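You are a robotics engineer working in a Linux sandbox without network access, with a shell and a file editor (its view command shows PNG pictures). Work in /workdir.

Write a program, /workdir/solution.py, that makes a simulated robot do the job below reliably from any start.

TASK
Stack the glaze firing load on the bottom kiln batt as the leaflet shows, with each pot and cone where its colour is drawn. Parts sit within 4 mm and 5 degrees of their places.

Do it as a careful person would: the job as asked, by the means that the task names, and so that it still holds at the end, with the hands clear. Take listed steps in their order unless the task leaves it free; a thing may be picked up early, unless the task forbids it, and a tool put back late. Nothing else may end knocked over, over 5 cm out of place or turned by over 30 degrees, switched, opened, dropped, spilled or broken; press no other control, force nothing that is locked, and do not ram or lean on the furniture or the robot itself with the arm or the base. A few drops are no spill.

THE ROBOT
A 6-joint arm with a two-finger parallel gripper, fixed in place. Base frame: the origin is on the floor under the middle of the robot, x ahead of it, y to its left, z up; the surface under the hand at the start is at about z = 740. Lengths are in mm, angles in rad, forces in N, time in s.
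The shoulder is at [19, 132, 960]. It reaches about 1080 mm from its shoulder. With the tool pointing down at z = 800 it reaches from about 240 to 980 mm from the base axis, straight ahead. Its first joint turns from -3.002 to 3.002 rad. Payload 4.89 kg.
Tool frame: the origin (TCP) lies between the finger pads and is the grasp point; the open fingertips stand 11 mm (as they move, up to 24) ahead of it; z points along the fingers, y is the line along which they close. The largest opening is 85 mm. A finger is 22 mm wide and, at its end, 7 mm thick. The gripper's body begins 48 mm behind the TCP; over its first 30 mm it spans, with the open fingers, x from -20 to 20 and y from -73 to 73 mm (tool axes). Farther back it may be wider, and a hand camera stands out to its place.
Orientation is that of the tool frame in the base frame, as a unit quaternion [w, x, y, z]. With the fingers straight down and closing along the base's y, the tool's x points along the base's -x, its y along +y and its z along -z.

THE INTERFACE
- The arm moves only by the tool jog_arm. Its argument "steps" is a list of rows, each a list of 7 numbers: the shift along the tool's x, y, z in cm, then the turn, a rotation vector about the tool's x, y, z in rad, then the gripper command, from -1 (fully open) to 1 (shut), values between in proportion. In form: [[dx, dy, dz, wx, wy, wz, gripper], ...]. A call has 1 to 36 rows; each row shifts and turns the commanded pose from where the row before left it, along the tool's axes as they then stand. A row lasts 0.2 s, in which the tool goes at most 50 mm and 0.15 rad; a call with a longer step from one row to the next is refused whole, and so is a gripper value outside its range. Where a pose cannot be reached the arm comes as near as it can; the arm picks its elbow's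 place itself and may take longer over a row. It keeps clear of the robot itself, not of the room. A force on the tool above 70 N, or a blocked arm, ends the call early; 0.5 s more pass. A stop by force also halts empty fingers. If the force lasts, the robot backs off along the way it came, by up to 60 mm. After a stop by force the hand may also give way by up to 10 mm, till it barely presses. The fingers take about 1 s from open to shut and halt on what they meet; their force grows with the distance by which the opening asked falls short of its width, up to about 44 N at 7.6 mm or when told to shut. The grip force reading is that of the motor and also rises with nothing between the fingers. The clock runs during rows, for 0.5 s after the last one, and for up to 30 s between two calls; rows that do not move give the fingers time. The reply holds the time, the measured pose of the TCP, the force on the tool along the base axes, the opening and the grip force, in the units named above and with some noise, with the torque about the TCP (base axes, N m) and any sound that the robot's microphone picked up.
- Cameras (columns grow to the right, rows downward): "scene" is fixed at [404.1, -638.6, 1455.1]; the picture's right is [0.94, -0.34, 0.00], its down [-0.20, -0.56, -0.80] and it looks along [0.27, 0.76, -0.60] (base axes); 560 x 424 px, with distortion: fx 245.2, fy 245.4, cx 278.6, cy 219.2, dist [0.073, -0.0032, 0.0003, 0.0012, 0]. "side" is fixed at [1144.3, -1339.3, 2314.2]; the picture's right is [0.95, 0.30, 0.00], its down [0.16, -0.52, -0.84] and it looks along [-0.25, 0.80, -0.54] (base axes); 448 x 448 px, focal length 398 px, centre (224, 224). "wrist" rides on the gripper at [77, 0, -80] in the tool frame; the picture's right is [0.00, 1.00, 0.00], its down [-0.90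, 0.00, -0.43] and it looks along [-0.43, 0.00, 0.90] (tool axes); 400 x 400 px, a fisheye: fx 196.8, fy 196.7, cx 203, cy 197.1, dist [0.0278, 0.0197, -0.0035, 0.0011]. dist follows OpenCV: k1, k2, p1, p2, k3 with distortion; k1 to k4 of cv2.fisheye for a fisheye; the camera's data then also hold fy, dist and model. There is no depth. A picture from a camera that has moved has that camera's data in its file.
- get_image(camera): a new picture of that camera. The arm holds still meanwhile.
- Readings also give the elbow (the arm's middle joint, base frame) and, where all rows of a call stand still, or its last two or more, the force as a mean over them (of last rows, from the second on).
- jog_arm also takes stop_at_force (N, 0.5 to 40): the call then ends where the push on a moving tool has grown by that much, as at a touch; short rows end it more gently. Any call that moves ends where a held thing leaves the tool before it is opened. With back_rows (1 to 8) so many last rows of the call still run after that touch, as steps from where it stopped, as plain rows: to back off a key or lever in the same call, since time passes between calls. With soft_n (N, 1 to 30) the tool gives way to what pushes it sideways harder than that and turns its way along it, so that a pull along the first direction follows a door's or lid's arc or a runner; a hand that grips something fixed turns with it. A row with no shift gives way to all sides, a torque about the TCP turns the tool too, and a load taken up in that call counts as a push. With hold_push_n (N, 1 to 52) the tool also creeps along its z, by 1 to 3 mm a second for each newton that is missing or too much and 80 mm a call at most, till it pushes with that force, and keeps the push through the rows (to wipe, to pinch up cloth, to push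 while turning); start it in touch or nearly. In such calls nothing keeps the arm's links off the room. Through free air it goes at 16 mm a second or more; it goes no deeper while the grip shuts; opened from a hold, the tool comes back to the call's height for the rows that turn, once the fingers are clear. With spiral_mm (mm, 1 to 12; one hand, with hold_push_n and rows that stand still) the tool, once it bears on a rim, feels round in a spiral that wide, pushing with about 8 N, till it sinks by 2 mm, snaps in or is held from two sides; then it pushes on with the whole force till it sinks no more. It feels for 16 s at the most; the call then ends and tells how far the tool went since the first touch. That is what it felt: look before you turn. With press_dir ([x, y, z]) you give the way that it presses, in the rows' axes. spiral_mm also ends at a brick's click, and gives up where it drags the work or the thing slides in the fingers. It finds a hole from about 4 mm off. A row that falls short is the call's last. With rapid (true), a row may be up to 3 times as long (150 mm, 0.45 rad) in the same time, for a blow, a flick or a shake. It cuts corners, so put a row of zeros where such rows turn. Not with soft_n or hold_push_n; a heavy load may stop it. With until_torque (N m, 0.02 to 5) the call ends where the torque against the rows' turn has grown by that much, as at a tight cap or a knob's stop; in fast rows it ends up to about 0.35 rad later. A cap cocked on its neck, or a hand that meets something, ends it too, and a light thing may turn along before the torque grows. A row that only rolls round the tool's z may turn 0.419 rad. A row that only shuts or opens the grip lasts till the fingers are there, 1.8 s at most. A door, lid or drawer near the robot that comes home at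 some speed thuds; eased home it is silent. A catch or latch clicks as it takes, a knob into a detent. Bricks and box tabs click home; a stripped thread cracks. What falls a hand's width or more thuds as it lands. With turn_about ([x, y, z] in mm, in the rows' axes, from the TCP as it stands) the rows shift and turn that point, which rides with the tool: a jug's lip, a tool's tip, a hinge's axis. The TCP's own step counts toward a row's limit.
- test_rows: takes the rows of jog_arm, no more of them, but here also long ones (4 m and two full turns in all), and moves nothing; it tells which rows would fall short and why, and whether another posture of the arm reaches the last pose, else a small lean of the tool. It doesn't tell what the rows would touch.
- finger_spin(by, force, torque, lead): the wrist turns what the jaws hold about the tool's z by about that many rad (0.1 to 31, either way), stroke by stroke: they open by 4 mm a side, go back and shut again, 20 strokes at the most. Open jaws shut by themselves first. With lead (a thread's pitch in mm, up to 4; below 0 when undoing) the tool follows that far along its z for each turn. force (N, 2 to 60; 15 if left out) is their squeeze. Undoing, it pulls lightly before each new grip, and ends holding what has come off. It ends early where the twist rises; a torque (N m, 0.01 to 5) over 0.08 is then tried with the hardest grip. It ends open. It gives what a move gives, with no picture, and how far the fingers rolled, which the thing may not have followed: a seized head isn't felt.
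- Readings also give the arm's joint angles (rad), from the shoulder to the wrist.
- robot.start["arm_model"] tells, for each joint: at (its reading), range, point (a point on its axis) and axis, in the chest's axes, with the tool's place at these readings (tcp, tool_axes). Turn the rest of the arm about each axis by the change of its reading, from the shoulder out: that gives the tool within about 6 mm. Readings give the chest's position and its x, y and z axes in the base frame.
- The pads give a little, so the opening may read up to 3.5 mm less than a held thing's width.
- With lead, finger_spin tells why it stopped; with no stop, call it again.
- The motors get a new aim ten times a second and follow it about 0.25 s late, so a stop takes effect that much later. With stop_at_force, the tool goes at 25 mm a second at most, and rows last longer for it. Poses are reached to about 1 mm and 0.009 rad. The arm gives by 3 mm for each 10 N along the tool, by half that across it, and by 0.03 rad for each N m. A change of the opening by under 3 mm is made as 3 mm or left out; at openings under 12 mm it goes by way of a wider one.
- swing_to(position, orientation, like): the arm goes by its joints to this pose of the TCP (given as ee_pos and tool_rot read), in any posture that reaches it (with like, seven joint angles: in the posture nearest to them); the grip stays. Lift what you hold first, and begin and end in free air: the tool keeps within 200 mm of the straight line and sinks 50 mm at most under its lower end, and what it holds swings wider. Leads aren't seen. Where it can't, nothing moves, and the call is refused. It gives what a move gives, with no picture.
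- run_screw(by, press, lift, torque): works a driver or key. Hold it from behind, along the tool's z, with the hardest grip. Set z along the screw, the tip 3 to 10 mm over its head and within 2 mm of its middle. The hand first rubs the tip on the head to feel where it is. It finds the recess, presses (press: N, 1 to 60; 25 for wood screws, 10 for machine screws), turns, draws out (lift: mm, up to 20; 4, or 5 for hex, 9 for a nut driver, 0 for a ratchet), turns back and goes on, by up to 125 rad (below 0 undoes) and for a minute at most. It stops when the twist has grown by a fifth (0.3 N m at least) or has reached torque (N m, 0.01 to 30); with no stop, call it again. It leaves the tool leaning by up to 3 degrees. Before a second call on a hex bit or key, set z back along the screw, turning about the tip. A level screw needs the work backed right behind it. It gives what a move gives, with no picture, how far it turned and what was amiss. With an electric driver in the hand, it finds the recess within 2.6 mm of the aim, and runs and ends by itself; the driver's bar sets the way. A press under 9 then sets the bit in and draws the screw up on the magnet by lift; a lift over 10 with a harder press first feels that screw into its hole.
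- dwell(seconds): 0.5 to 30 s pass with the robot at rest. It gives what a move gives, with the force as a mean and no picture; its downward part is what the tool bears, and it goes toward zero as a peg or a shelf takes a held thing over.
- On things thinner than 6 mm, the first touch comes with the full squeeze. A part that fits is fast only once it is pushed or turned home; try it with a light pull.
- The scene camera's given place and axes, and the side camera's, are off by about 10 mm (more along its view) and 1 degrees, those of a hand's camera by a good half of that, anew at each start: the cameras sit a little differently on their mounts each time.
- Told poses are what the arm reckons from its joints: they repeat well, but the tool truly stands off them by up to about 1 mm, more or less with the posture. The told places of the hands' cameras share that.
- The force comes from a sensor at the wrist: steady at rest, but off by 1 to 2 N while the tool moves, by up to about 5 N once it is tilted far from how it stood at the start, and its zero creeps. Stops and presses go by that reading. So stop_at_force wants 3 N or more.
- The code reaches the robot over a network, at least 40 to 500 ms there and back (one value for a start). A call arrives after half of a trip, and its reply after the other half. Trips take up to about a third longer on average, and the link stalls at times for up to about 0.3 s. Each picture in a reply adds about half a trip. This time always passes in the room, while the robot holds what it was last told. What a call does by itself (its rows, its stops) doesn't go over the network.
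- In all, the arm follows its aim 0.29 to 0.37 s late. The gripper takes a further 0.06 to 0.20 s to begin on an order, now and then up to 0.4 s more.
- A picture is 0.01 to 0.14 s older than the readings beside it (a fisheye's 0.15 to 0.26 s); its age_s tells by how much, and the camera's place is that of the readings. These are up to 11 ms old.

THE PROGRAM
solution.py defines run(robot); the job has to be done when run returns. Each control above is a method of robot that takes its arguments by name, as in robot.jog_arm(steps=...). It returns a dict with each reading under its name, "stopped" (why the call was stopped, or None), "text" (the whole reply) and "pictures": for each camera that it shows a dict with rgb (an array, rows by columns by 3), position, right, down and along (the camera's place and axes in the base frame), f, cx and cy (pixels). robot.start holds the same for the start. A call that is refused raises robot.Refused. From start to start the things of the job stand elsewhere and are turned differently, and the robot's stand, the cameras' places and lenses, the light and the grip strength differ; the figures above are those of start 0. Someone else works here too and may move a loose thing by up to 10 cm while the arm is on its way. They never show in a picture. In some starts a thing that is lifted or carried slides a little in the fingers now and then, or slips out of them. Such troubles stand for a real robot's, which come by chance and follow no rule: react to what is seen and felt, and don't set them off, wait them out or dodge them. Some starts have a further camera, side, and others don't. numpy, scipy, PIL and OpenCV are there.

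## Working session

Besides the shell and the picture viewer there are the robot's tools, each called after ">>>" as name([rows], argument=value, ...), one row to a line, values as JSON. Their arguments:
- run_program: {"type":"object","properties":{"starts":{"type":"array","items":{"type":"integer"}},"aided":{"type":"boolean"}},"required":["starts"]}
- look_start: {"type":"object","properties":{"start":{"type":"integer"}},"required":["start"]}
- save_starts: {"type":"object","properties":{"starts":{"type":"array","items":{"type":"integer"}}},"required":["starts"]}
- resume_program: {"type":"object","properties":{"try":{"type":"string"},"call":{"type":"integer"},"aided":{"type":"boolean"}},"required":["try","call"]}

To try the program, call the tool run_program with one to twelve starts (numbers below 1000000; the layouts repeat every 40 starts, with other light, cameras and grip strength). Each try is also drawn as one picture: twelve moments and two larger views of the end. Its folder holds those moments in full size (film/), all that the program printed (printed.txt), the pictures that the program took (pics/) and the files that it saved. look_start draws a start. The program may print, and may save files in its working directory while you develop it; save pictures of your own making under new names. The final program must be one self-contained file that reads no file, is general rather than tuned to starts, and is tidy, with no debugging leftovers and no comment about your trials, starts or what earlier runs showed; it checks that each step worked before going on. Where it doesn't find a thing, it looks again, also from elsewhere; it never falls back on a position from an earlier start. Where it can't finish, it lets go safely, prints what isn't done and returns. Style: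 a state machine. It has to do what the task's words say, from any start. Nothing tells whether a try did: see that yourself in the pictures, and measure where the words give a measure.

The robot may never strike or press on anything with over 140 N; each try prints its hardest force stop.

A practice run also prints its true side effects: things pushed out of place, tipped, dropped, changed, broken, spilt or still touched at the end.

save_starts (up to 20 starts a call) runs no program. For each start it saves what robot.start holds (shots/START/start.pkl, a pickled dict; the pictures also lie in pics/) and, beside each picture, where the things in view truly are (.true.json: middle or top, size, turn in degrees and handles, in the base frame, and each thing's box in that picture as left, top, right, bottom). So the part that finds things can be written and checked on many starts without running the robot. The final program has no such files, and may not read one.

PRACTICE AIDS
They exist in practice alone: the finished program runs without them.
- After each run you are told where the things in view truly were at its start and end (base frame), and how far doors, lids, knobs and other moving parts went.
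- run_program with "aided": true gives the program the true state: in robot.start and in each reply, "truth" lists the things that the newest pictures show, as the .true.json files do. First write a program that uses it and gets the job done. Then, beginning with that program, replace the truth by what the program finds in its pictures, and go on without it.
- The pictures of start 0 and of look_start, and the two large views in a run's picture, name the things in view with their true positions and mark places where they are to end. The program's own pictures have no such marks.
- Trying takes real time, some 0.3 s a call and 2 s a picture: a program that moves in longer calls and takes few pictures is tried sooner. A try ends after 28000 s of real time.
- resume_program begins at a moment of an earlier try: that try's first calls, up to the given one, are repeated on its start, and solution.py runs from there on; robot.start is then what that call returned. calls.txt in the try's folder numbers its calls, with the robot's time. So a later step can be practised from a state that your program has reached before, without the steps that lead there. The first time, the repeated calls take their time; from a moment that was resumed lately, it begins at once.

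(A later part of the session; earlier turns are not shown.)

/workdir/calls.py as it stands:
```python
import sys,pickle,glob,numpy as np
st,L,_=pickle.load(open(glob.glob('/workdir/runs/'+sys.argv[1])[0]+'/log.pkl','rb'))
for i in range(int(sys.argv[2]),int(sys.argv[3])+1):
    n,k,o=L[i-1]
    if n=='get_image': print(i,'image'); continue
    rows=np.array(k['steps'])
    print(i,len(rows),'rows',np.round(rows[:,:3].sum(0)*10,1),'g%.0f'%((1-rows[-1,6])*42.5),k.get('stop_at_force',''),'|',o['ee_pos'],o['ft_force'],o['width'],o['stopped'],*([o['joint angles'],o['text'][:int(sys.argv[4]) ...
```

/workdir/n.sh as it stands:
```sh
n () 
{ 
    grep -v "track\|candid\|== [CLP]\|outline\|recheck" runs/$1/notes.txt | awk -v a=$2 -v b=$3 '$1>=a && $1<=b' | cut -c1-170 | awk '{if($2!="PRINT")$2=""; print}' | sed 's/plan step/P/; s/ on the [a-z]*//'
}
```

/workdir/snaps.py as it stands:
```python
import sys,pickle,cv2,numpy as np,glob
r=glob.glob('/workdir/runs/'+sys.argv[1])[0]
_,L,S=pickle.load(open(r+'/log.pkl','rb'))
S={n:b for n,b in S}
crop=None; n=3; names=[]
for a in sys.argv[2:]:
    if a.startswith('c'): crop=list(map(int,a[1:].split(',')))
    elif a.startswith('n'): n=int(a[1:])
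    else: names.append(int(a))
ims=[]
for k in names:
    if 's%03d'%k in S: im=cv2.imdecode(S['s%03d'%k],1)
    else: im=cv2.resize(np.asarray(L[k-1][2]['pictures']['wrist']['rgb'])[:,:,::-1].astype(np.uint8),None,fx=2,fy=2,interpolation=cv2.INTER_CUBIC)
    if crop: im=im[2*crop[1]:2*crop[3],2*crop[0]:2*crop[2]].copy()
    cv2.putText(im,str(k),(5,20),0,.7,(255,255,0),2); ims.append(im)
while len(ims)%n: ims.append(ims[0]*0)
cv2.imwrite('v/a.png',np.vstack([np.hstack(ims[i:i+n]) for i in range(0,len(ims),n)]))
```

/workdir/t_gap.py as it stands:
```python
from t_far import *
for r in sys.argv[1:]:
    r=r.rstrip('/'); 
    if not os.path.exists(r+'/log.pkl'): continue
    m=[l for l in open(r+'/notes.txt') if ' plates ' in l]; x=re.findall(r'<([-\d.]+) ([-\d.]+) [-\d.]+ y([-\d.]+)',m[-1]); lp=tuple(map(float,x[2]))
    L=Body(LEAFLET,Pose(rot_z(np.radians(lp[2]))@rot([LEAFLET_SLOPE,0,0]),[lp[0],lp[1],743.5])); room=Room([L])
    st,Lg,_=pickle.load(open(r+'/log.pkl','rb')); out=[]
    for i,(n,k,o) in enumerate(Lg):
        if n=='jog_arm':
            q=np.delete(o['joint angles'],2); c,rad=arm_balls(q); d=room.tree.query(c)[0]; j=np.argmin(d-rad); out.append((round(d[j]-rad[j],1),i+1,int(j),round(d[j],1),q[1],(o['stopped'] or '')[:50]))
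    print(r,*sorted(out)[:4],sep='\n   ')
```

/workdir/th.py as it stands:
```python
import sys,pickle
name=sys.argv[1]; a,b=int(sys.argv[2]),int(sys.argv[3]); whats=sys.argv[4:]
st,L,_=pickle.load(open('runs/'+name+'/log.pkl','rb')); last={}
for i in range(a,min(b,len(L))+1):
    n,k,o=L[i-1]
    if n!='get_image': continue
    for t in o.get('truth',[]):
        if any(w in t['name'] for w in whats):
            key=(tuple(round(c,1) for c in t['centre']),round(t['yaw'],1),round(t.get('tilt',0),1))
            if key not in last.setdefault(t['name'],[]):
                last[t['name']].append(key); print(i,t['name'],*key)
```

```bash
cd /workdir && source n.sh; n 013_start62 150 415 | grep -v "== RELEASE" | cut -c1-170 | head -150
```

```text
151  gripped <0.2 -0.9 0.2 y-0.2 t0.3> [0.30 0.60 1.70] 25.50 25.10
155  in hand True [-1.00 -0.04 -0.03] 0.24 0.63 70 25.50
157  in hand True [0.02 0.02 -0.00] 0.12 0.57 70 25.50
161  probe 0 True [0.32 0.72 0.31] [0.60 0.10 1.20]
164  check <-0.5 -0.4 0.0 y-121.1 t0.0> 0.58 125
164  P 4: white prop at [0.0, 58.0] <568.9 -448.6 753.6 y132.4 t93.9> 4.38 (48 5 0.00 7.00 -1.05 [-0.64 0.85 1.45 2.18 2.15 1.79])
167  locate [-1.63 -0.18 0.34] 0.61 0.95 124 (0.97)
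170  gripped <-0.8 0.2 -0.3 y-0.2 t0.1> [-0.20 -3.20 -2.50] 25.50 26.10
174  in hand True [-0.49 -0.18 -0.01] -0.30 0.38 71 25.50
176  in hand True [0.05 -0.18 0.00] 0.06 0.35 73 25.50
179  probe 0 True [-0.62 -0.40 13.44] [0.80 6.10 4.30]
182  in hand True [-0.15 0.11 -0.01] -0.28 0.42 72 25.50
183  probe 1 True [-0.13 0.25 13.21] [0.30 6.10 3.50]
186  in hand True [0.01 -0.06 -0.00] 0.06 0.36 73 25.50
190  probe 2 True [1.09 -0.92 13.00] [0.40 6.20 3.90]
193  probe 3 True [0.88 1.29 13.30] [0.10 5.60 3.50]
197  probe 4 True [-0.94 0.42 13.13] [0.60 6.30 4.00]
199  probe 5 True [-1.20 0.24 13.16] [-0.20 6.20 3.60]
203  probe 6 True [-0.46 -0.86 13.28] [0.20 5.80 3.30]
206  probe 7 True [0.37 -1.06 13.28] [0.10 6.40 4.00]
209  in hand True [-0.11 0.04 -0.01] -0.25 0.41 72 25.50
211  probe 8 True [2.29 0.01 13.16] [0.40 5.70 3.80]
216  probe 9 True [1.70 1.28 13.33] [1.10 6.30 3.70]
219  probe 10 True [0.56 2.32 13.23] [0.30 5.70 3.70]
223  probe 11 True [-0.52 1.86 13.06] [0.40 6.20 3.90]
226  probe 12 True [-1.90 1.03 12.93] [0.60 6.00 4.40]
229  probe 13 True [-2.57 -0.40 12.96] [1.00 6.10 4.50]
232  in hand True [0.08 -0.14 -0.00] 0.13 0.34 72 25.50
234  probe 14 True [-2.16 -1.27 13.24] [0.70 6.40 4.20]
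237  probe 15 True [-1.17 -2.08 12.96] [0.70 5.90 4.30]
241  probe 16 True [0.47 -1.84 13.09] [0.70 6.30 3.40]
246  probe 17 True [1.58 -1.06 13.24] [-0.50 5.80 4.70]
247 PRINT place: the prop doesn't go home
247  == RECOVER
250  in hand True [-0.11 0.08 -0.01] -0.14 0.41 72 25.50
251  touch True [0.59 0.21 4.08] [-0.20 4.60 2.90]
253  in hand True [-0.06 0.01 -0.01] -0.15 0.39 71 25.50
254  touch True [0.24 -0.58 4.13] [-0.70 4.60 2.60]
256  in hand True [-0.04 0.02 -0.00] -0.06 0.38 71 25.50
257  touch True [-0.50 -0.03 4.04] [-0.70 4.60 2.80]
260  check <-0.3 -0.6 0.0 y-136.0 t0.0> 0.39 93
260  P 4: white prop at [0.0, 58.0] <673.8 -348.6 749.0 y-165.5 t0.0> 0.77 (48 14 0.00 7.00 0.00 [-0.71 0.71 1.49 2.21 1.57 -1.22])
262  locate [2.48 1.17 0.00] 0.31 0.78 126 (0.98 0.92)
262  == SEEK
268  found pink pot <801.7 -327.8 749.0 y5.8 t0.0> 0.50 True
268  found green pot <742.9 -192.5 749.0 y26.7 t0.0> 0.37 True
268  == SURVEY
288  found white shelf <738.0 298.2 769.0 y88.7 t0.0> 0.58 True
288  found terracotta holder <928.0 209.7 749.0 y91.4 t0.0> 0.42 True
288  found white cone <856.5 230.1 753.0 y-65.7 t6.0> 0.56 False
288  found grey cone <855.2 294.3 749.0 y-50.1 t0.0> 0.46 True
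288  found pink pot <801.6 -327.5 749.0 y10.8 t0.0> 0.43 True
288  found green pot <742.9 -192.4 749.0 y32.9 t0.0> 0.47 True
288  found red cone <855.5 355.1 749.0 y-43.4 t0.0> 0.35 True
288  == SURVEY
308  found white shelf <737.8 298.4 769.0 y88.7 t0.0> 0.70 True
308  found terracotta holder <927.4 210.0 749.0 y91.9 t0.0> 0.56 True
308  found white cone <851.5 235.7 749.0 y-36.3 t0.0> 0.41 True
308  found green pot <743.1 -192.5 749.0 y30.0 t0.0> 0.50 True
308  found red cone <853.8 355.9 749.0 y-29.5 t0.0> 0.45 True
308  found pink pot <802.0 -327.6 749.0 y72.3 t0.0> 0.41 True
308  found white prop <587.9 457.0 765.2 y-86.0 t97.3> 0.63 False
308  found grey cone <852.3 296.0 749.0 y-30.6 t0.0> 0.45 True
308  P 4: white prop at [0.0, 58.0] <587.9 457.0 765.2 y-86.0 t97.3> 2.23 (48 5 0.00 7.00 0.70 [0.77 0.95 1.98 3.81 2.14 -2.72])
310  locate [1.54 5.14 -0.01] 0.45 0.01 100 (0.58)
313  gripped <-0.0 0.0 0.2 y-0.1 t0.5> [-0.80 3.30 2.20] 19.30 0.10
313 PRINT pick: the fingers shut to 19 mm
313  == RECOVER
315  == SEEK
321  == SURVEY
341  found white shelf <738.0 298.3 769.0 y88.7 t0.0> 0.60 True
341  found terracotta holder <928.2 209.7 749.0 y91.9 t0.0> 0.45 True
341  found green pot <743.0 -192.4 749.0 y25.6 t0.0> 0.46 True
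341  found red cone <855.3 355.8 749.0 y-40.1 t0.0> 0.49 True
341  found grey cone <855.7 293.9 749.0 y-58.3 t0.0> 0.48 True
341  found pink pot <802.1 -327.4 749.0 y103.2 t0.0> 0.38 True
341  found white cone <858.1 229.1 754.0 y54.3 t7.9> 0.45 False
341  == SURVEY
361  found white shelf <737.7 298.6 769.0 y88.7 t0.0> 0.69 True
361  found terracotta holder <927.7 209.9 749.0 y91.7 t0.0> 0.53 True
361  found green pot <742.8 -192.6 749.0 y17.2 t0.0> 0.48 True
361  found red cone <853.6 356.2 749.0 y-31.7 t0.0> 0.52 True
361  found grey cone <852.6 295.9 749.0 y-34.6 t0.0> 0.49 True
361  found pink pot <801.9 -327.4 749.0 y107.3 t0.0> 0.43 True
361  found white cone <851.1 235.8 749.0 y85.1 t0.0> 0.45 True
361  == SURVEY
381  found white shelf <738.0 298.3 769.0 y88.7 t0.0> 0.55 True
381  found terracotta holder <928.2 209.9 749.0 y91.4 t0.0> 0.43 True
381  found grey cone <855.2 294.1 749.0 y-52.9 t0.0> 0.48 True
381  found white cone <857.4 229.4 753.3 y48.1 t7.2> 0.60 False
381  found pink pot <801.8 -327.6 749.0 y112.5 t0.0> 0.42 True
381  found green pot <742.9 -192.5 749.0 y106.6 t0.0> 0.44 True
381  found red cone <857.9 348.4 749.0 y25.9 t0.0> 0.24 True
381  == SURVEY
401  found white shelf <737.7 298.5 769.0 y88.7 t0.0> 0.71 True
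401  found terracotta holder <927.5 210.1 749.0 y91.9 t0.0> 0.56 True
401  found grey cone <852.4 296.1 749.0 y-31.4 t0.0> 0.46 True
401  found green pot <743.1 -192.6 749.0 y107.2 t0.0> 0.50 True
401  found pink pot <801.9 -327.5 749.0 y103.6 t0.0> 0.39 True
401  found white prop <586.6 456.7 766.2 y-86.1 t98.1> 0.62 False
401  found red cone <853.8 356.0 749.0 y90.7 t0.0> 0.46 True
401  found white cone <851.4 236.0 749.0 y-34.5 t0.0> 0.41 True
401  P 4: white prop at [0.0, 58.0] <586.6 456.7 766.2 y-86.1 t98.1> 2.61 (48 14 0.00 7.00 0.70 [0.76 0.97 1.96 3.82 2.15 -2.73])
403  locate [2.73 4.80 -0.08] 0.42 -0.02 89 (0.53)
406  gripped <-0.2 0.2 -0.4 y0.1 t0.1> [-1.30 3.20 2.30] 19.30 0.00
406 PRINT pick: the fingers shut to 19 mm
406  == RECOVER
408  == SEEK
414  == FINISH
414 PRINT Not done: step 4: white prop at [0.0, 58.0]
414 PRINT Not done: step 5: white shelf at [0.0, 0.0]
414 PRINT Not done: step 6: pink pot at [-66.0, 36.0]
414 PRINT Not done: step 6: green pot at [66.0, 36.0]
414 PRINT Not done: step 7: terracotta holder at [0.0, -48.0]
414 PRINT Not done: step 8: red cone at [-36.0, 0.0]
414 PRINT Not done: step 8: white cone at [0.0, 0.0]
414 PRINT Not done: step 8: grey cone at [36.0, 0.0]
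```

```bash
cd /workdir && export OMP_NUM_THREADS=1 OPENBLAS_NUM_THREADS=1; source n.sh; n 013_start48 220 345 | grep -v "== RELEASE" | cut -c1-150 | head -70; python calls.py 013_start48 224 230 0 | cut -c1-250; python t_gap.py runs/013_start{48,138,61,66}
```

```text
220  touch True [1.12 0.08 0.49] [-0.50 -0.30 0.20]
223  check <1.4 -0.9 0.0 y103.7 t0.0> 0.62 109
223  P 7: terracotta holder at [0.0, -48.0] <995.1 426.2 749.0 y-163.0 t0.0> inf None
223  plan aside holder 8.74 (2.00 None 42 7.00 -0.59 0.00 True 48.88 [0.25 1.24 0.80 2.61 1.40 2.89] <755.8 -195.1 749.0 y105.8 t0.0>)
225  locate [-0.02 -0.31 0.00] 0.81 0.92 160 (0.92 0.93)
228  gripped <0.5 -0.1 -1.3 y-0.1 t0.2> [0.50 1.20 1.50] 27.90 26.00
232  touch True [-0.19 -0.06 -0.02] [-2.00 0.20 0.00]
235  check <1.1 0.3 -0.0 y-179.6 t0.0> 0.75 160
235  P 7: terracotta holder at [0.0, -48.0] <755.2 -194.1 749.0 y-73.8 t0.0> 0.64 (2.00 None 0.00 7.00 0.00 0.00 [-0.46 0.79 1.45 2.24 1.57 0.83]
237  locate [-0.39 0.33 0.00] 0.73 0.91 169 (0.91)
240  gripped <-0.0 0.7 0.6 y-0.0 t0.3> [-0.70 0.40 -0.10] 27.90 30.50
244  in hand True [0.90 0.07 0.01] -0.25 0.66 141 27.90
245  touch True [0.14 0.13 0.91] [-0.90 -0.40 0.50]
248  check <0.4 -0.4 0.0 y-0.1 t0.0> 0.75 169
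248  P 8: white cone at [0.0, 0.0] <881.1 362.0 749.0 y85.7 t0.0> 2.25 (15.00 None 0.00 4.00 0.14 4.19 [0.29 1.16 0.68 1.94 1.68 0.89])
250  locate [1.48 -1.12 0.00] 0.74 0.97 55 (0.99 0.98 0.97)
253  gripped <0.1 0.8 0.1 y-0.0 t0.0> [-0.60 0.00 -0.30] 13.70 29.40
257  in hand True [1.23 -0.12 0.01] 0.03 0.72 31 13.70
259  in hand True [0.21 0.04 -0.00] 0.07 0.76 31 13.70
263  probe 0 True [-0.95 -0.04 0.49] [-0.60 0.40 0.00]
266  check <0.9 -0.2 0.0 y118.5 t0.0> 0.88 79
266  P 8: grey cone at [36.0, 0.0] <884.0 422.2 749.0 y-29.3 t0.0> 2.73 (15.00 None 0.00 4.00 0.28 0.00 [0.39 1.22 0.61 2.00 1.79 0.88])
268  locate [1.58 -0.64 -0.00] 0.73 0.92 55 (0.99 0.94)
271  gripped <-0.4 0.6 -0.2 y0.5 t0.5> [-0.50 -0.20 -0.60] 13.70 23.20
275  in hand True [1.00 -0.13 0.01] 0.09 0.70 36 13.70
277  in hand True [-0.00 0.00 -0.00] 0.00 0.55 345 13.70
281  probe 0 True [0.42 0.12 0.23] [-0.20 0.00 -0.40]
284  check <1.2 -0.2 0.0 y-2.8 t0.0> 0.75 55
284  P 8: red cone at [-36.0, 0.0] <890.3 484.3 749.0 y114.2 t0.0> 2.92 (15.00 None 0.00 4.00 -0.42 2.09 [0.33 1.20 0.74 2.28 1.33 2.56])
286  locate [-3.11 -4.38 0.00] 0.83 0.99 41 (0.88)
286  == SEEK
292  found red cone <887.2 481.7 749.0 y86.5 t0.0> 0.49 True
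292  P 8: red cone at [-36.0, 0.0] <887.2 481.7 749.0 y86.5 t0.0> 2.91 (15.00 None 0.00 4.00 0.42 5.24 [0.38 1.17 0.80 2.39 1.54 -0.08])
294  locate [1.68 1.40 -0.00] 0.78 0.99 79 (0.98)
297  gripped <-0.3 -0.7 0.6 y-0.2 t0.4> [-0.50 0.70 -0.70] 13.70 28.30
301  in hand True [-0.28 0.02 -0.01] 0.00 0.71 43 13.70
303  in hand True [0.16 0.01 -0.00] 0.02 0.69 43 13.70
305  probe 0 True [0.35 -0.48 0.33] [-1.20 0.50 -0.40]
308  check <1.5 2.2 -0.0 y120.3 t0.0> 0.76 79
308  == INSPECT
314  review step 5: white shelf at [0.0, 0.0] <3.9 -1.7 0.0 y-0.2 t0.0> 0.68 1094
314  == INSPECT
320  review step 2: white setter at [-60.0, 32.0] <0.2 -1.3 0.0 y0.0 t0.0> 0.00 0
320  review step 2: white setter at [0.0, -36.0] <0.5 -1.8 0.0 y-0.0 t0.0> 0.00 0
320  review step 2: white setter at [60.0, 32.0] <0.5 -1.0 0.0 y0.0 t0.0> 0.00 0
320  review step 3: blue pot at [-60.0, 32.0] <0.9 -1.0 0.0 y-0.0 t0.0> 0.00 0
320  review step 3: yellow pot at [0.0, -36.0] <0.9 -0.7 0.0 y0.0 t0.0> 0.00 0
320  review step 3: teal pot at [60.0, 32.0] <0.3 -1.2 0.0 y0.0 t0.0> 0.00 0
320  review step 4: white prop at [0.0, 58.0] <-0.2 -0.6 0.0 y-0.0 t0.0> 0.00 0
320  review step 4: white prop at [-88.0, -58.0] <0.3 -0.7 0.0 y0.1 t0.0> 0.55 37
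320  review step 4: white prop at [88.0, -58.0] <-0.2 -0.7 0.0 y0.2 t0.0> 0.59 17
320  == INSPECT
326  review step 5: white shelf at [0.0, 0.0] <-0.3 -1.0 0.1 y-0.2 t0.0> 0.68 1210
326  review step 6: pink pot at [-66.0, 36.0] <0.4 -2.0 0.0 y3.1 t0.0> 0.64 339
326  review step 6: green pot at [66.0, 36.0] <0.1 -1.1 0.0 y-1.9 t0.0> 0.66 332
326  review step 7: terracotta holder at [0.0, -48.0] <-0.3 -2.5 0.0 y1.7 t0.0> 0.68 513
326  P 7: terracotta holder at [0.0, -48.0] <843.6 63.9 825.5 y4.1 t0.0> 0.68 (2.00 None 0.00 7.00 0.00 0.00 [-0.09 0.83 1.14 1.97 1.57 -0.16])
328  locate [0.40 0.48 -0.00] 0.68 0.74 143 (0.74 0.91 0.97 0.96)
331  gripped <0.2 0.2 -0.0 y-0.2 t0.2> [-0.60 -0.10 -0.10] 27.90 30.30
331  == NUDGE
334  nudged [0.73 0.01 0.79]
337  check <0.5 -0.7 0.0 y-0.0 t0.0> 0.65 143
337  == INSPECT
343  review step 5: white shelf at [0.0, 0.0] <-0.2 -0.5 0.1 y-0.2 t0.0> 0.69 1160
343  review step 6: pink pot at [-66.0, 36.0] <0.7 -1.5 0.0 y4.1 t0.0> 0.64 330
343  review step 6: green pot at [66.0, 36.0] <0.2 -0.7 0.0 y-2.6 t0.0> 0.63 373
343  review step 7: terracotta holder at [0.0, -48.0] <0.6 -0.8 0.0 y0.1 t0.0> 0.69 541
343  review step 8: red cone at [-36.0, 0.0] <-0.2 -0.2 -0.1 y-2.6 t0.2> 0.56 211
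343  review step 8: white cone at [0.0, 0.0] <-0.8 -0.2 -0.0 y2.8 t0.2> 0.51 211
343  review step 8: grey cone at [36.0, 0.0] <-0.5 -0.1 0.1 y-1.7 t0.2> 0.57 174
224 26 rows [ 82.9 136.4 161.5] g85  | [949.8, 411.7, 846.9] [0.0, 1.0, -1.2] 85.3 None [0.255, 1.141, 0.0, 0.805, 2.519, 1.403, 2.885] 
225 image
226 4 rows [-5.5  1.1  8.3] g49  | [949.9, 410.0, 837.3] [-0.4, 0.9, -1.0] 49.1 None [0.251, 1.154, 0.0, 0.806, 2.527, 1.396, 2.885] 
227 13 rows [-33.   -0.3  50.5] g49 6.0 | [950.6, 411.3, 777.9] [-0.4, 0.7, -1.2] 49.1 None [0.253, 1.236, 0.0, 0.799, 2.609, 1.403, 2.883] 
228 2 rows [0. 0. 0.] g21  | [950.1, 410.7, 778.3] [0.5, 1.2, 1.5] 27.9 None [0.253, 1.234, 0.0, 0.805, 2.613, 1.401, 2.885] 
229 5 rows [ 11.2   0.  -16.5] g21 20.0 | [950.2, 411.1, 797.1] [-0.4, 0.7, -2.1] 27.9 None [0.253, 1.208, 0.0, 0.805, 2.583, 1.403, 2.885] 
230 4 rows [ 27.9   0.  -41.5] g21  | [950.0, 410.9, 846.8] [-0.3, 0.6, -2.0] 27.9 None [0.253, 1.143, 0.0, 0.801, 2.515, 1.403, 2.885] 
runs/013_start48
   (np.float64(3.5), 227, 34, np.float64(68.0), np.float64(1.236), '')
   (np.float64(3.9), 228, 34, np.float64(68.3), np.float64(1.234), '')
   (np.float64(13.9), 270, 34, np.float64(78.4), np.float64(1.237), '')
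   (np.float64(13.9), 271, 34, np.float64(78.4), np.float64(1.237), '')
runs/013_start138
   (np.float64(4.8), 229, 33, np.float64(70.4), np.float64(1.265), '')
   (np.float64(7.8), 230, 33, np.float64(73.5), np.float64(1.255), 'stopped in row 1: the held thing left the tool; th')
   (np.float64(7.8), 231, 33, np.float64(73.5), np.float64(1.255), '')
   (np.float64(14.5), 50, 35, np.float64(77.8), np.float64(1.196), '')
runs/013_start61
   (np.float64(5.7), 223, 22, np.float64(84.7), np.float64(1.255), '')
   (np.float64(14.3), 236, 22, np.float64(93.3), np.float64(1.237), '')
   (np.float64(14.7), 237, 22, np.float64(93.7), np.float64(1.236), '')
   (np.float64(25.3), 238, 22, np.float64(104.3), np.float64(1.21), '')
runs/013_start66
   (np.float64(5.6), 242, 21, np.float64(83.6), np.float64(1.246), '')
   (np.float64(6.4), 243, 21, np.float64(84.4), np.float64(1.244), '')
   (np.float64(10.1), 77, 20, np.float64(87.1), np.float64(1.232), '')
   (np.float64(10.1), 78, 20, np.float64(87.1), np.float64(1.232), '')
```

```bash
cd /workdir && export OMP_NUM_THREADS=1 OPENBLAS_NUM_THREADS=1; grep "prop" runs/013_start62/notes.txt | head -12 | cut -c1-260;  python th.py 013_start62 20 300 prop | head -20; python snaps.py 013_start62 167 174 260 c110,90,310,290 n3; sed -n 1,124p src/g_search.py
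```

```text
 45  380 outline prop 98 (0.48 <539.1 -256.4 740.0 y95.1 t0.0>) (0.33 <572.8 -451.0 753.0 y140.1 t90.0>) (0.32 <666.2 38.2 740.0 y95.1 t0.0>) (0.24 <568.8 -437.7 762.0 y125.1 t90.0>)
 45  380 candidates white prop (<617.7 -402.5 753.3 y-48.5 t89.3> 0.45 0.89) (<667.7 39.5 740.3 y78.2 t0.0> 0.61 0.91) (<540.7 -256.0 740.5 y83.8 t0.4> 0.58 0.91) (<617.8 -402.6 753.4 y-48.4 t89.4> 0.45 0.89) (<577.0 -440.8 758.4 y134.1 t94.1> 0.34 0.75) (<540
 45  381 found white prop <667.8 39.5 740.0 y76.7 t0.0> 0.55 True
 45  381 found white prop <540.9 -256.2 740.0 y119.0 t0.0> 0.53 True
 45  381 found white prop <617.6 -402.6 753.0 y-48.3 t90.0> 0.39 True
118  857 recheck white prop <617.0 -404.8 746.4 y-46.9 t84.7> 0.49 120
118  863 outline prop 13 (0.23 <572.0 -448.6 753.0 y135.0 t90.0>) (0.21 <615.8 -401.8 749.0 y0.0 t0.0>) (0.21 <563.2 -435.1 753.0 y120.0 t90.0>) (0.17 <615.8 -341.3 753.0 y0.0 t90.0>)
118  863 candidates white prop (<617.0 -404.7 746.7 y-47.3 t84.9> 0.60 0.82) (<611.7 -409.1 747.7 y-45.4 t96.2> 0.28 0.70) (<578.9 -439.3 749.5 y133.0 t80.0> 0.31 0.69) (<617.0 -404.8 746.4 y-46.9 t84.7> 0.60 0.82) (<568.9 -448.6 753.6 y132.4 t93.9> 0.44 0.80)
118  863 found white prop <568.9 -448.6 753.6 y132.4 t93.9> 0.35 False
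131  955 plan step 4: white prop at [-88.0, -58.0] on the batt <667.8 39.5 740.0 y76.7 t0.0> 0.59 (48 14 0.00 7.00 0.00 [-0.16 0.55 1.82 2.37 1.57 1.38])
146 1038 plan step 4: white prop at [88.0, -58.0] on the batt <540.9 -256.2 740.0 y119.0 t0.0> 0.86 (48 14 0.00 7.00 0.28 [-0.80 0.50 1.86 2.12 1.43 -2.64])
164 1145 plan step 4: white prop at [0.0, 58.0] on the batt <568.9 -448.6 753.6 y132.4 t93.9> 4.38 (48 5 0.00 7.00 -1.05 [-0.64 0.85 1.45 2.18 2.15 1.79])
21 kiln prop (590.0, -427.0, 753.0) 132.0 90
21 kiln prop (541.0, -256.0, 776.0) 178.0 0
21 kiln prop (668.0, 40.0, 776.0) 66.0 0
140 kiln prop (806.0, 100.0, 831.0) 75.0 1
142 kiln prop (806.0, 100.0, 804.0) 75.0 1
146 kiln prop (806.0, 100.0, 788.0) 75.0 0
155 kiln prop (792.0, -76.0, 830.0) -156.0 0
157 kiln prop (792.0, -76.0, 803.0) -155.0 0
164 kiln prop (791.0, -75.0, 788.0) -155.0 0
174 kiln prop (914.0, -1.0, 823.0) -178.0 179
176 kiln prop (913.0, 1.0, 799.0) -178.0 179
182 kiln prop (913.0, 0.0, 826.0) -178.0 179
186 kiln prop (913.0, 0.0, 799.0) -178.0 178
209 kiln prop (913.0, 1.0, 825.0) -178.0 179
232 kiln prop (913.0, 0.0, 800.0) -178.0 179
250 kiln prop (673.0, -349.0, 815.0) 142.0 179
253 kiln prop (674.0, -349.0, 798.0) 142.0 179
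256 kiln prop (674.0, -349.0, 797.0) 142.0 178
260 kiln prop (674.0, -348.0, 785.0) 142.0 180
from f_fit import *
# ---------------------------------------------------------------- searching for parts

LOOSE = np.array([15, 15, 5, 0.15, 0.15, 0.4])
PLATE = np.array([30, 30, 2, 1e-4, 1e-4, 0.5])
FIRM, SLID = np.array([1.2, 0.5, 0.15, 0.01, 0.01, 0.02]), np.array([2.5, 0.5, 2.5, 0.02, 0.1, 0.03])
SWINGS = np.radians([0, 8, -8, 17, -17, 28, -28])
SLIDES = [(0, down) for down in range(-4, 25, 4)] + [(ahead, down) for ahead in (-12, -6, 6, 12) for down in (0, 7)]
SHELF_REST_Z = BOARD_Z + 20.0
FOUND, SURE = 0.26, 0.45
TILE = 72.0


class Part(Body):
    """A body of a known kind and colour."""

    def __init__(self, kind, colour, pose, give=LOOSE):
        super().__init__(kind.shape, pose, give, colour)
        self.kind, self.held, self.views = kind, False, []

    @property
    def sunk(self):
        """A standing cone's foot is out of sight in its hole."""
        return 12.0 if self.kind is CONES and self.pose.tilt < 0.5 and not self.held else -np.inf

    @property
    def score(self):
        return self.support * self.match

    @property
    def rank(self):
        """The score, with a lead for parts that stand as they should."""
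        return self.score * (1.0 if self.pose.tilt < 0.7 else 0.7)

    def copy(self, pose=None, give=None):
        twin = copy.copy(self)
        twin.pose, twin.give = pose or self.pose, self.give if give is None else give
        return twin


def unhidden(view, colour, known):
    """1 where the picture can tell about this colour: not on the hand, the leaflet or things of that colour."""
    screens = [body for body in known if body.colour == colour or body.shape is LEAFLET]
    key = tuple(body.pose for body in screens)
    if view.maps.get("screens") != key:
        view.maps["screens"], view.maps["unhidden"] = key, view.clear * (1 - view.covered(screens))
    return view.maps["unhidden"]


class Volume:
    """A grid of points over a level frame, which tells where all views agree on a colour."""

    def __init__(self, views, frame, size, step, heights):
        self.views, self.frame, self.step, self.heights = views, frame, step, np.asarray(heights, float)
        self.xs, self.ys = (np.arange(-half, half + 1, step) for half in np.array(size) / 2)
        x, y = np.meshgrid(self.xs, self.ys)
        plan = frame.to_world(np.dstack([x, y, np.full(x.shape, -frame.p[2])]))
        self.pixels = [np.vstack([view.pixels(plan + z * UP).round().astype(np.int16) for z in heights]) for view in views]
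        self.weights = [(400 / np.linalg.norm(plan + np.mean(heights) * UP - view.place.p, axis=2)).astype(np.float32) ** 2
                        for view in views]

    def agreement(self, colour, known=()):
        votes, voters, layout = 0.0, 0.25, (len(self.heights), len(self.ys), len(self.xs))
        for view, pixels, weight in zip(self.views, self.pixels, self.weights):
            say = weight * sample(unhidden(view, colour, known), pixels).reshape(layout)
            votes, voters = votes + say * view.likeness(colour, pixels).reshape(layout), voters + say
        return votes / voters

    def tiles(self, colour, known):
        """The middles of the square tiles in which some of the colour shows."""
        patches = cv2.blur(self.agreement(colour, known).max(0), (4, 4)) > 0.6
        rows, columns = np.nonzero(patches)
        cells = np.unique(np.column_stack([self.xs[columns], self.ys[rows]]) // TILE, axis=0)
        return [self.frame @ flat_pose(*(cell + 0.5) * TILE, 0) for cell in cells]

    def lookup(self, agreement, points):
        """The agreement at points of the room."""
        x, y, _ = np.moveaxis(self.frame.to_local(points), -1, 0)
        level = np.interp(points[..., 2], self.heights, np.arange(len(self.heights)))
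        return ndimage.map_coordinates(agreement, [level, (y - self.ys[0]) / self.step, (x - self.xs[0]) / self.step],
                                       order=1)

    def response(self, agreement, shape, pose):
        """For each place, how much better the colour is agreed on inside the shape than around it."""
        half = int(shape.radius / self.step) + 3
        x, y = np.meshgrid(*[self.step * np.arange(-half, half + 1)] * 2)
        heights = pose.to_world(shape.corners)[:, 2]
        inside = around = count = 0.0
        for level, z in zip(agreement, self.heights):
            if heights.min() < z < heights.max():
                gap = shape.gap(pose.to_local(np.dstack([x, y, np.full(x.shape, z)])))
                core = (gap < 0).astype(np.float32)
                rim = cv2.dilate(core, np.ones((7, 7))) - cv2.dilate(core, np.ones((3, 3)))
                if core.any():
                    kernel = core - rim * core.sum() / rim.sum()
                    inside, count = inside + cv2.filter2D(level, -1, kernel, borderType=cv2.BORDER_CONSTANT), count + core.sum()
        return inside / count if count else np.zeros_like(agreement[0])

    def guesses(self, kind, colour, known, floors, count):
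        """Likely poses for parts of a kind, as (strength, pose), the likeliest first."""
        agreement, found = self.agreement(colour, known), []
        for rest in kind.rests:
            poses = [rest.pose(yaw, floor) for floor in floors for yaw in rest.headings]
            responses = np.array([self.response(agreement, kind.shape, pose) for pose in poses])
            best = responses.max(0)
            for _ in range(count):
                row, column = np.unravel_index(best.argmax(), best.shape)
                if best[row, column] < 0.15:
                    break
                spot = self.frame @ flat_pose(self.xs[column], self.ys[row], -self.frame.p[2])
                pose = poses[responses[:, row, column].argmax()]
                found.append((float(best[row, column]), [spot @ flat_pose(0, 0, 0, turn) @ pose for turn in rest.turns]))
                cv2.circle(best, (int(column), int(row)), int(max(22.0, 0.6 * kind.shape.radius) / self.step), 0, -1)
        return sorted(found, key=lambda guess: -guess[0])


def nearest_views(views, point, count, known=()):
    """The views that show the point from closest by."""
    screens = [body for body in known if body.shape is LEAFLET]
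    showing = [view for view in views if view.shows(view.pixels(point))[0]
               and not any(screen.hides(point[None], view.place.p)[0] for screen in screens)]
    return sorted(showing, key=lambda view: np.linalg.norm(view.place.p - point))[:count]
```

View /workdir/v/a.png

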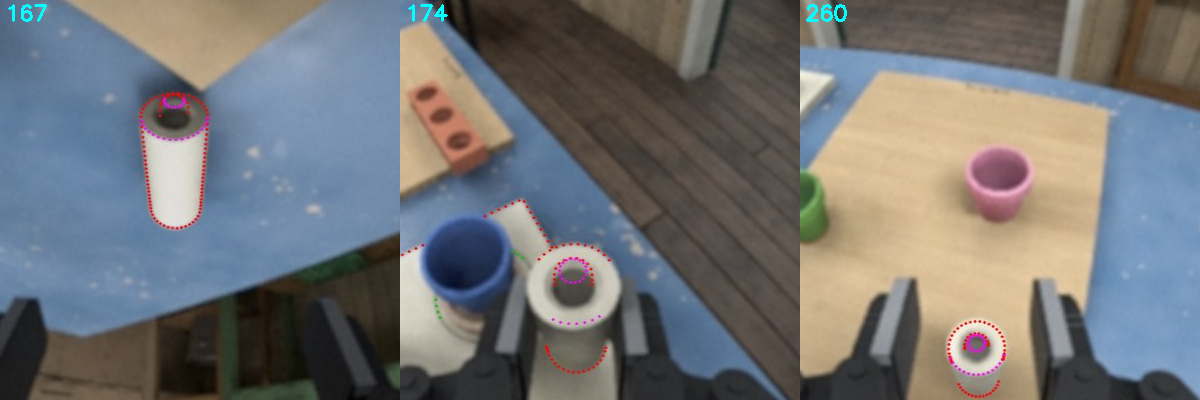

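```bash
cd /workdir && sed -n 136,160p src/g_search.py; sed -n 208,290p src/g_search.py; sed -n 1,53p src/d_view.py
```

```text
def colour_match(body, views, others=()):
    """How much of the body has its colour, less how much of its surroundings has."""
    inside, outside = colour_inside(body, views, others), []
    for view in views:
        _, pixels, normals, kinds = visible_contour(body, view, in_the_way(others, body, view.place.p))
        around = (pixels + 3.5 * normals)[None, kinds == OUTLINE]
        if around.size:
            usable = sample(unhidden(view, body.colour, others), around) > 0
            outside.extend(view.likeness(body.colour, around)[usable])
    return float(np.mean(inside) - sum(outside) / (len(outside) + 20)) if len(inside) > 10 else 0.0


def refine(part, views, others=(), rough_give=None, rough=(7, 5, 3), axes=np.eye(3)):
    """A copy of the part, fitted by its edges and rated. With a rough give it is first fitted by its colour."""
    fitted = part.copy(give=rough_give)
    if rough_give is not None:
        fit([fitted], views, rough, by_colour=True, others=others, axes=axes)
    fitted.give = part.give
    fit([fitted], views, (3.5, 2.5, 1.5, 1.5), others=others, axes=axes)
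    fitted.match = colour_match(fitted, views, others)
    return fitted



def rides_on(body, base):
    """Whether a body stands in a hollow of another."""
    shape, seats = HOLLOWS.get(base.shape, (None, None))
    return (body.shape is shape and body.pose.tilt < 0.3
            and np.linalg.norm(base.pose.to_world(seats) - body.pose.p, axis=1).min() < 7)


def overlap(a, b):
    """Whether two bodies claim much of the same space."""
    if np.linalg.norm(a.centre - b.centre) > a.shape.radius + b.shape.radius or rides_on(a, b) or rides_on(b, a):
        return False
    return max((one.gap(other.pose.to_world(other.shape.inner)) < 0).mean() for one, other in ((a, b), (b, a))) > 0.15


def outline_guesses(views, tiles, kind, known, count):
    """Likely poses by edges alone, for a part that doesn't stand out in colour. The tiles lie on their floors."""
    steps = np.arange(1.5 - TILE / 2, TILE / 2, 3.0)
    shifts = np.array([(x, y, 0) for x in steps for y in steps])
    grains, found = {}, []
    for view in views:
        explained = view.covered([body for body in known if body.shape not in (BATT, SHELF)], 3)
        for plate in (body for body in known if body.shape in (BATT, SHELF)):
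            for column, row in visible_contour(plate, view)[1]:
                cv2.circle(explained, (round(column), round(row)), 3, 1, -1)
        grains[view] = view.grain * (view.clear * (1 - explained))[..., None]
    for tile in tiles:
        near = nearest_views(views, tile.p + 20 * UP, 4, known)
        for rest in kind.rests:
            for yaw in rest.headings:
                body, scores = Body(kind.shape, tile @ rest.pose(yaw)), np.zeros(len(shifts))
                for view in near:
                    points, _, normals, _ = (a[::3] for a in visible_contour(body, view))
                    if len(points):
                        pixels = view.pixels(body.pose.to_world(points) + (shifts @ tile.R.T)[:, None])
                        x, y = normals.T
                        scores += (sample(grains[view], pixels) * np.c_[x * x - y * y, 2 * x * y]).sum(2).mean(1)
                spot = tile @ Pose(p=shifts[scores.argmax()])
                found.append((scores.max() / (len(near) + 1), [spot @ rest.pose(yaw + turn) for turn in rest.turns]))
    chosen = []
    for strength, poses in sorted(found, key=lambda guess: -guess[0])[:40]:
        if all(np.linalg.norm(poses[0].p - other[0].p) > 14 for _, other in chosen):
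            chosen.append((strength, poses))
    return chosen[:count]


def fit_guesses(guesses, kind, colour, views, known):
    """A fitted and rated part for each guess that is worth it."""
    parts = []
    for strength, poses in guesses:
        if strength > 0.4 * guesses[0][0]:
            tries = [Part(kind, colour, pose) for pose in poses]
            near = nearest_views(views, tries[0].centre, 5, known)
            best = max((refine(one, near, known, give) for one in tries for give in (LEVEL, None)), key=lambda one: one.score)
            if best.score > 0.2 and not any(overlap(best, other) and best.rank < 0.5 * other.rank for other in parts):
                best = max(best, polish(best, near, known), key=lambda one: one.score)
            best.views = near
            parts.append(best)
    return parts


def find_plates(views, camera):
    """The batt and the shelf, or None. They also calibrate the camera."""
    volume = Volume(views, flat_pose(500, 100, 0), (1200, 2000), 8, [TABLE_Z + 6, SHELF_REST_Z + 4])
    pairs = [(strength + other_strength, batt[0], shelf[0])
             for strength, batt in volume.guesses(BATTS, "white", [], [TABLE_Z], 3)
             for other_strength, shelf in volume.guesses(SHELVES, "white", [], [SHELF_REST_Z], 3)
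             if np.linalg.norm(batt[0].p - shelf[0].p) > 140]
    for _, batt, shelf in sorted(pairs, key=lambda pair: -pair[0]):
        plates = [Part(BATTS, "white", batt, LEVEL), Part(SHELVES, "white", shelf, PLATE)]
        fit(plates, views, (10, 8, 6), by_colour=True, camera=camera)
        fit(plates, views, (5, 4, 3, 2), camera=camera)
        for shifts in (ring(10.0, 0, count=6), []):
            for plate in plates:
                reseat(plate, views, shifts)
            fit(plates, views, (4, 3, 2, 1.5, 1.5), camera=camera)
        if min(plate.support for plate in plates) > 0.38:
            return plates
        camera.correct(np.zeros(6))
    return None


def reseat(plate, views, shifts=()):
from c_parts import *
# ---------------------------------------------------------------- colours
# log(red / green), log(blue / green), their spread along and across the hue, log brightness, its spread

COLOURS = {
    "white": (0.02, -0.08, 0.060, 0.025, -0.10, 0.25),
    "clay": (0.11, -0.15, 0.045, 0.025, 0.03, 0.16),
    "grey": (0.03, -0.05, 0.070, 0.035, -1.00, 0.25),
    "terracotta": (0.45, -0.26, 0.080, 0.050, -0.32, 0.28),
    "red": (0.65, -0.16, 0.090, 0.055, -0.50, 0.28),
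    "blue": (-0.26, 0.39, 0.090, 0.035, -0.75, 0.30),
    "yellow": (0.18, -0.88, 0.200, 0.070, -0.38, 0.30),
    "teal": (-0.65, -0.05, 0.170, 0.070, -0.80, 0.35),
    "pink": (0.45, 0.10, 0.100, 0.060, -0.43, 0.33),
    "green": (-0.32, -0.58, 0.130, 0.080, -0.85, 0.40),
    "board": (0.145, -0.26, 0.040, 0.028, -0.05, 0.16),
    "dark wood": (0.24, -0.28, 0.100, 0.035, -0.80, 0.35),
    "table": (-0.16, 0.15, 0.060, 0.030, -0.15, 0.25),
}
NEUTRAL, PLATE_TINT = np.array([-0.03, 0.0]), np.array([0.02, -0.095])


def tints(rgb):
    logs = np.log(rgb + 6.0)
    return logs[..., 0] - logs[..., 1], logs[..., 2] - logs[..., 1]


def classify(rgb, exposure, cast):
    """For each colour, how likely it is (0 to 255) that each pixel shows it."""
    red, blue = tints(rgb)
    brightness = np.log((rgb.max(-1) + 1) / exposure)
    clipped = (rgb[..., 0] > 250) & (rgb[..., 1] < 250)
    odds = {}
    for name, (mean_red, mean_blue, lengthwise, crosswise, level, spread) in COLOURS.items():
        cos, sin = unit(np.array([mean_red, mean_blue]) - NEUTRAL).tolist()
        a, b = red - float(mean_red + cast[0]), blue - float(mean_blue + cast[1])
        a = np.where(clipped & (a < 0), 0.3 * a, a)
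        miss = (((a * cos + b * sin) / lengthwise) ** 2 + ((b * cos - a * sin) / crosswise) ** 2
                + ((brightness - level) / spread) ** 2)
        odds[name] = (1 + miss / 6) ** -4.5 / (lengthwise * crosswise * spread)
    total = sum(odds.values()) + 1.0
    odds["white"] += odds.pop("clay")
    return {name: (255 * value / total + 0.5).astype(np.uint8) for name, value in odds.items()}


# ---------------------------------------------------------------- the hand and its camera


def fingertip(opening):
    """How far the fingertips stand ahead of the TCP."""
    return -33.0 + np.sqrt(57.5 ** 2 - (opening / 2 - 5.7) ** 2)
```

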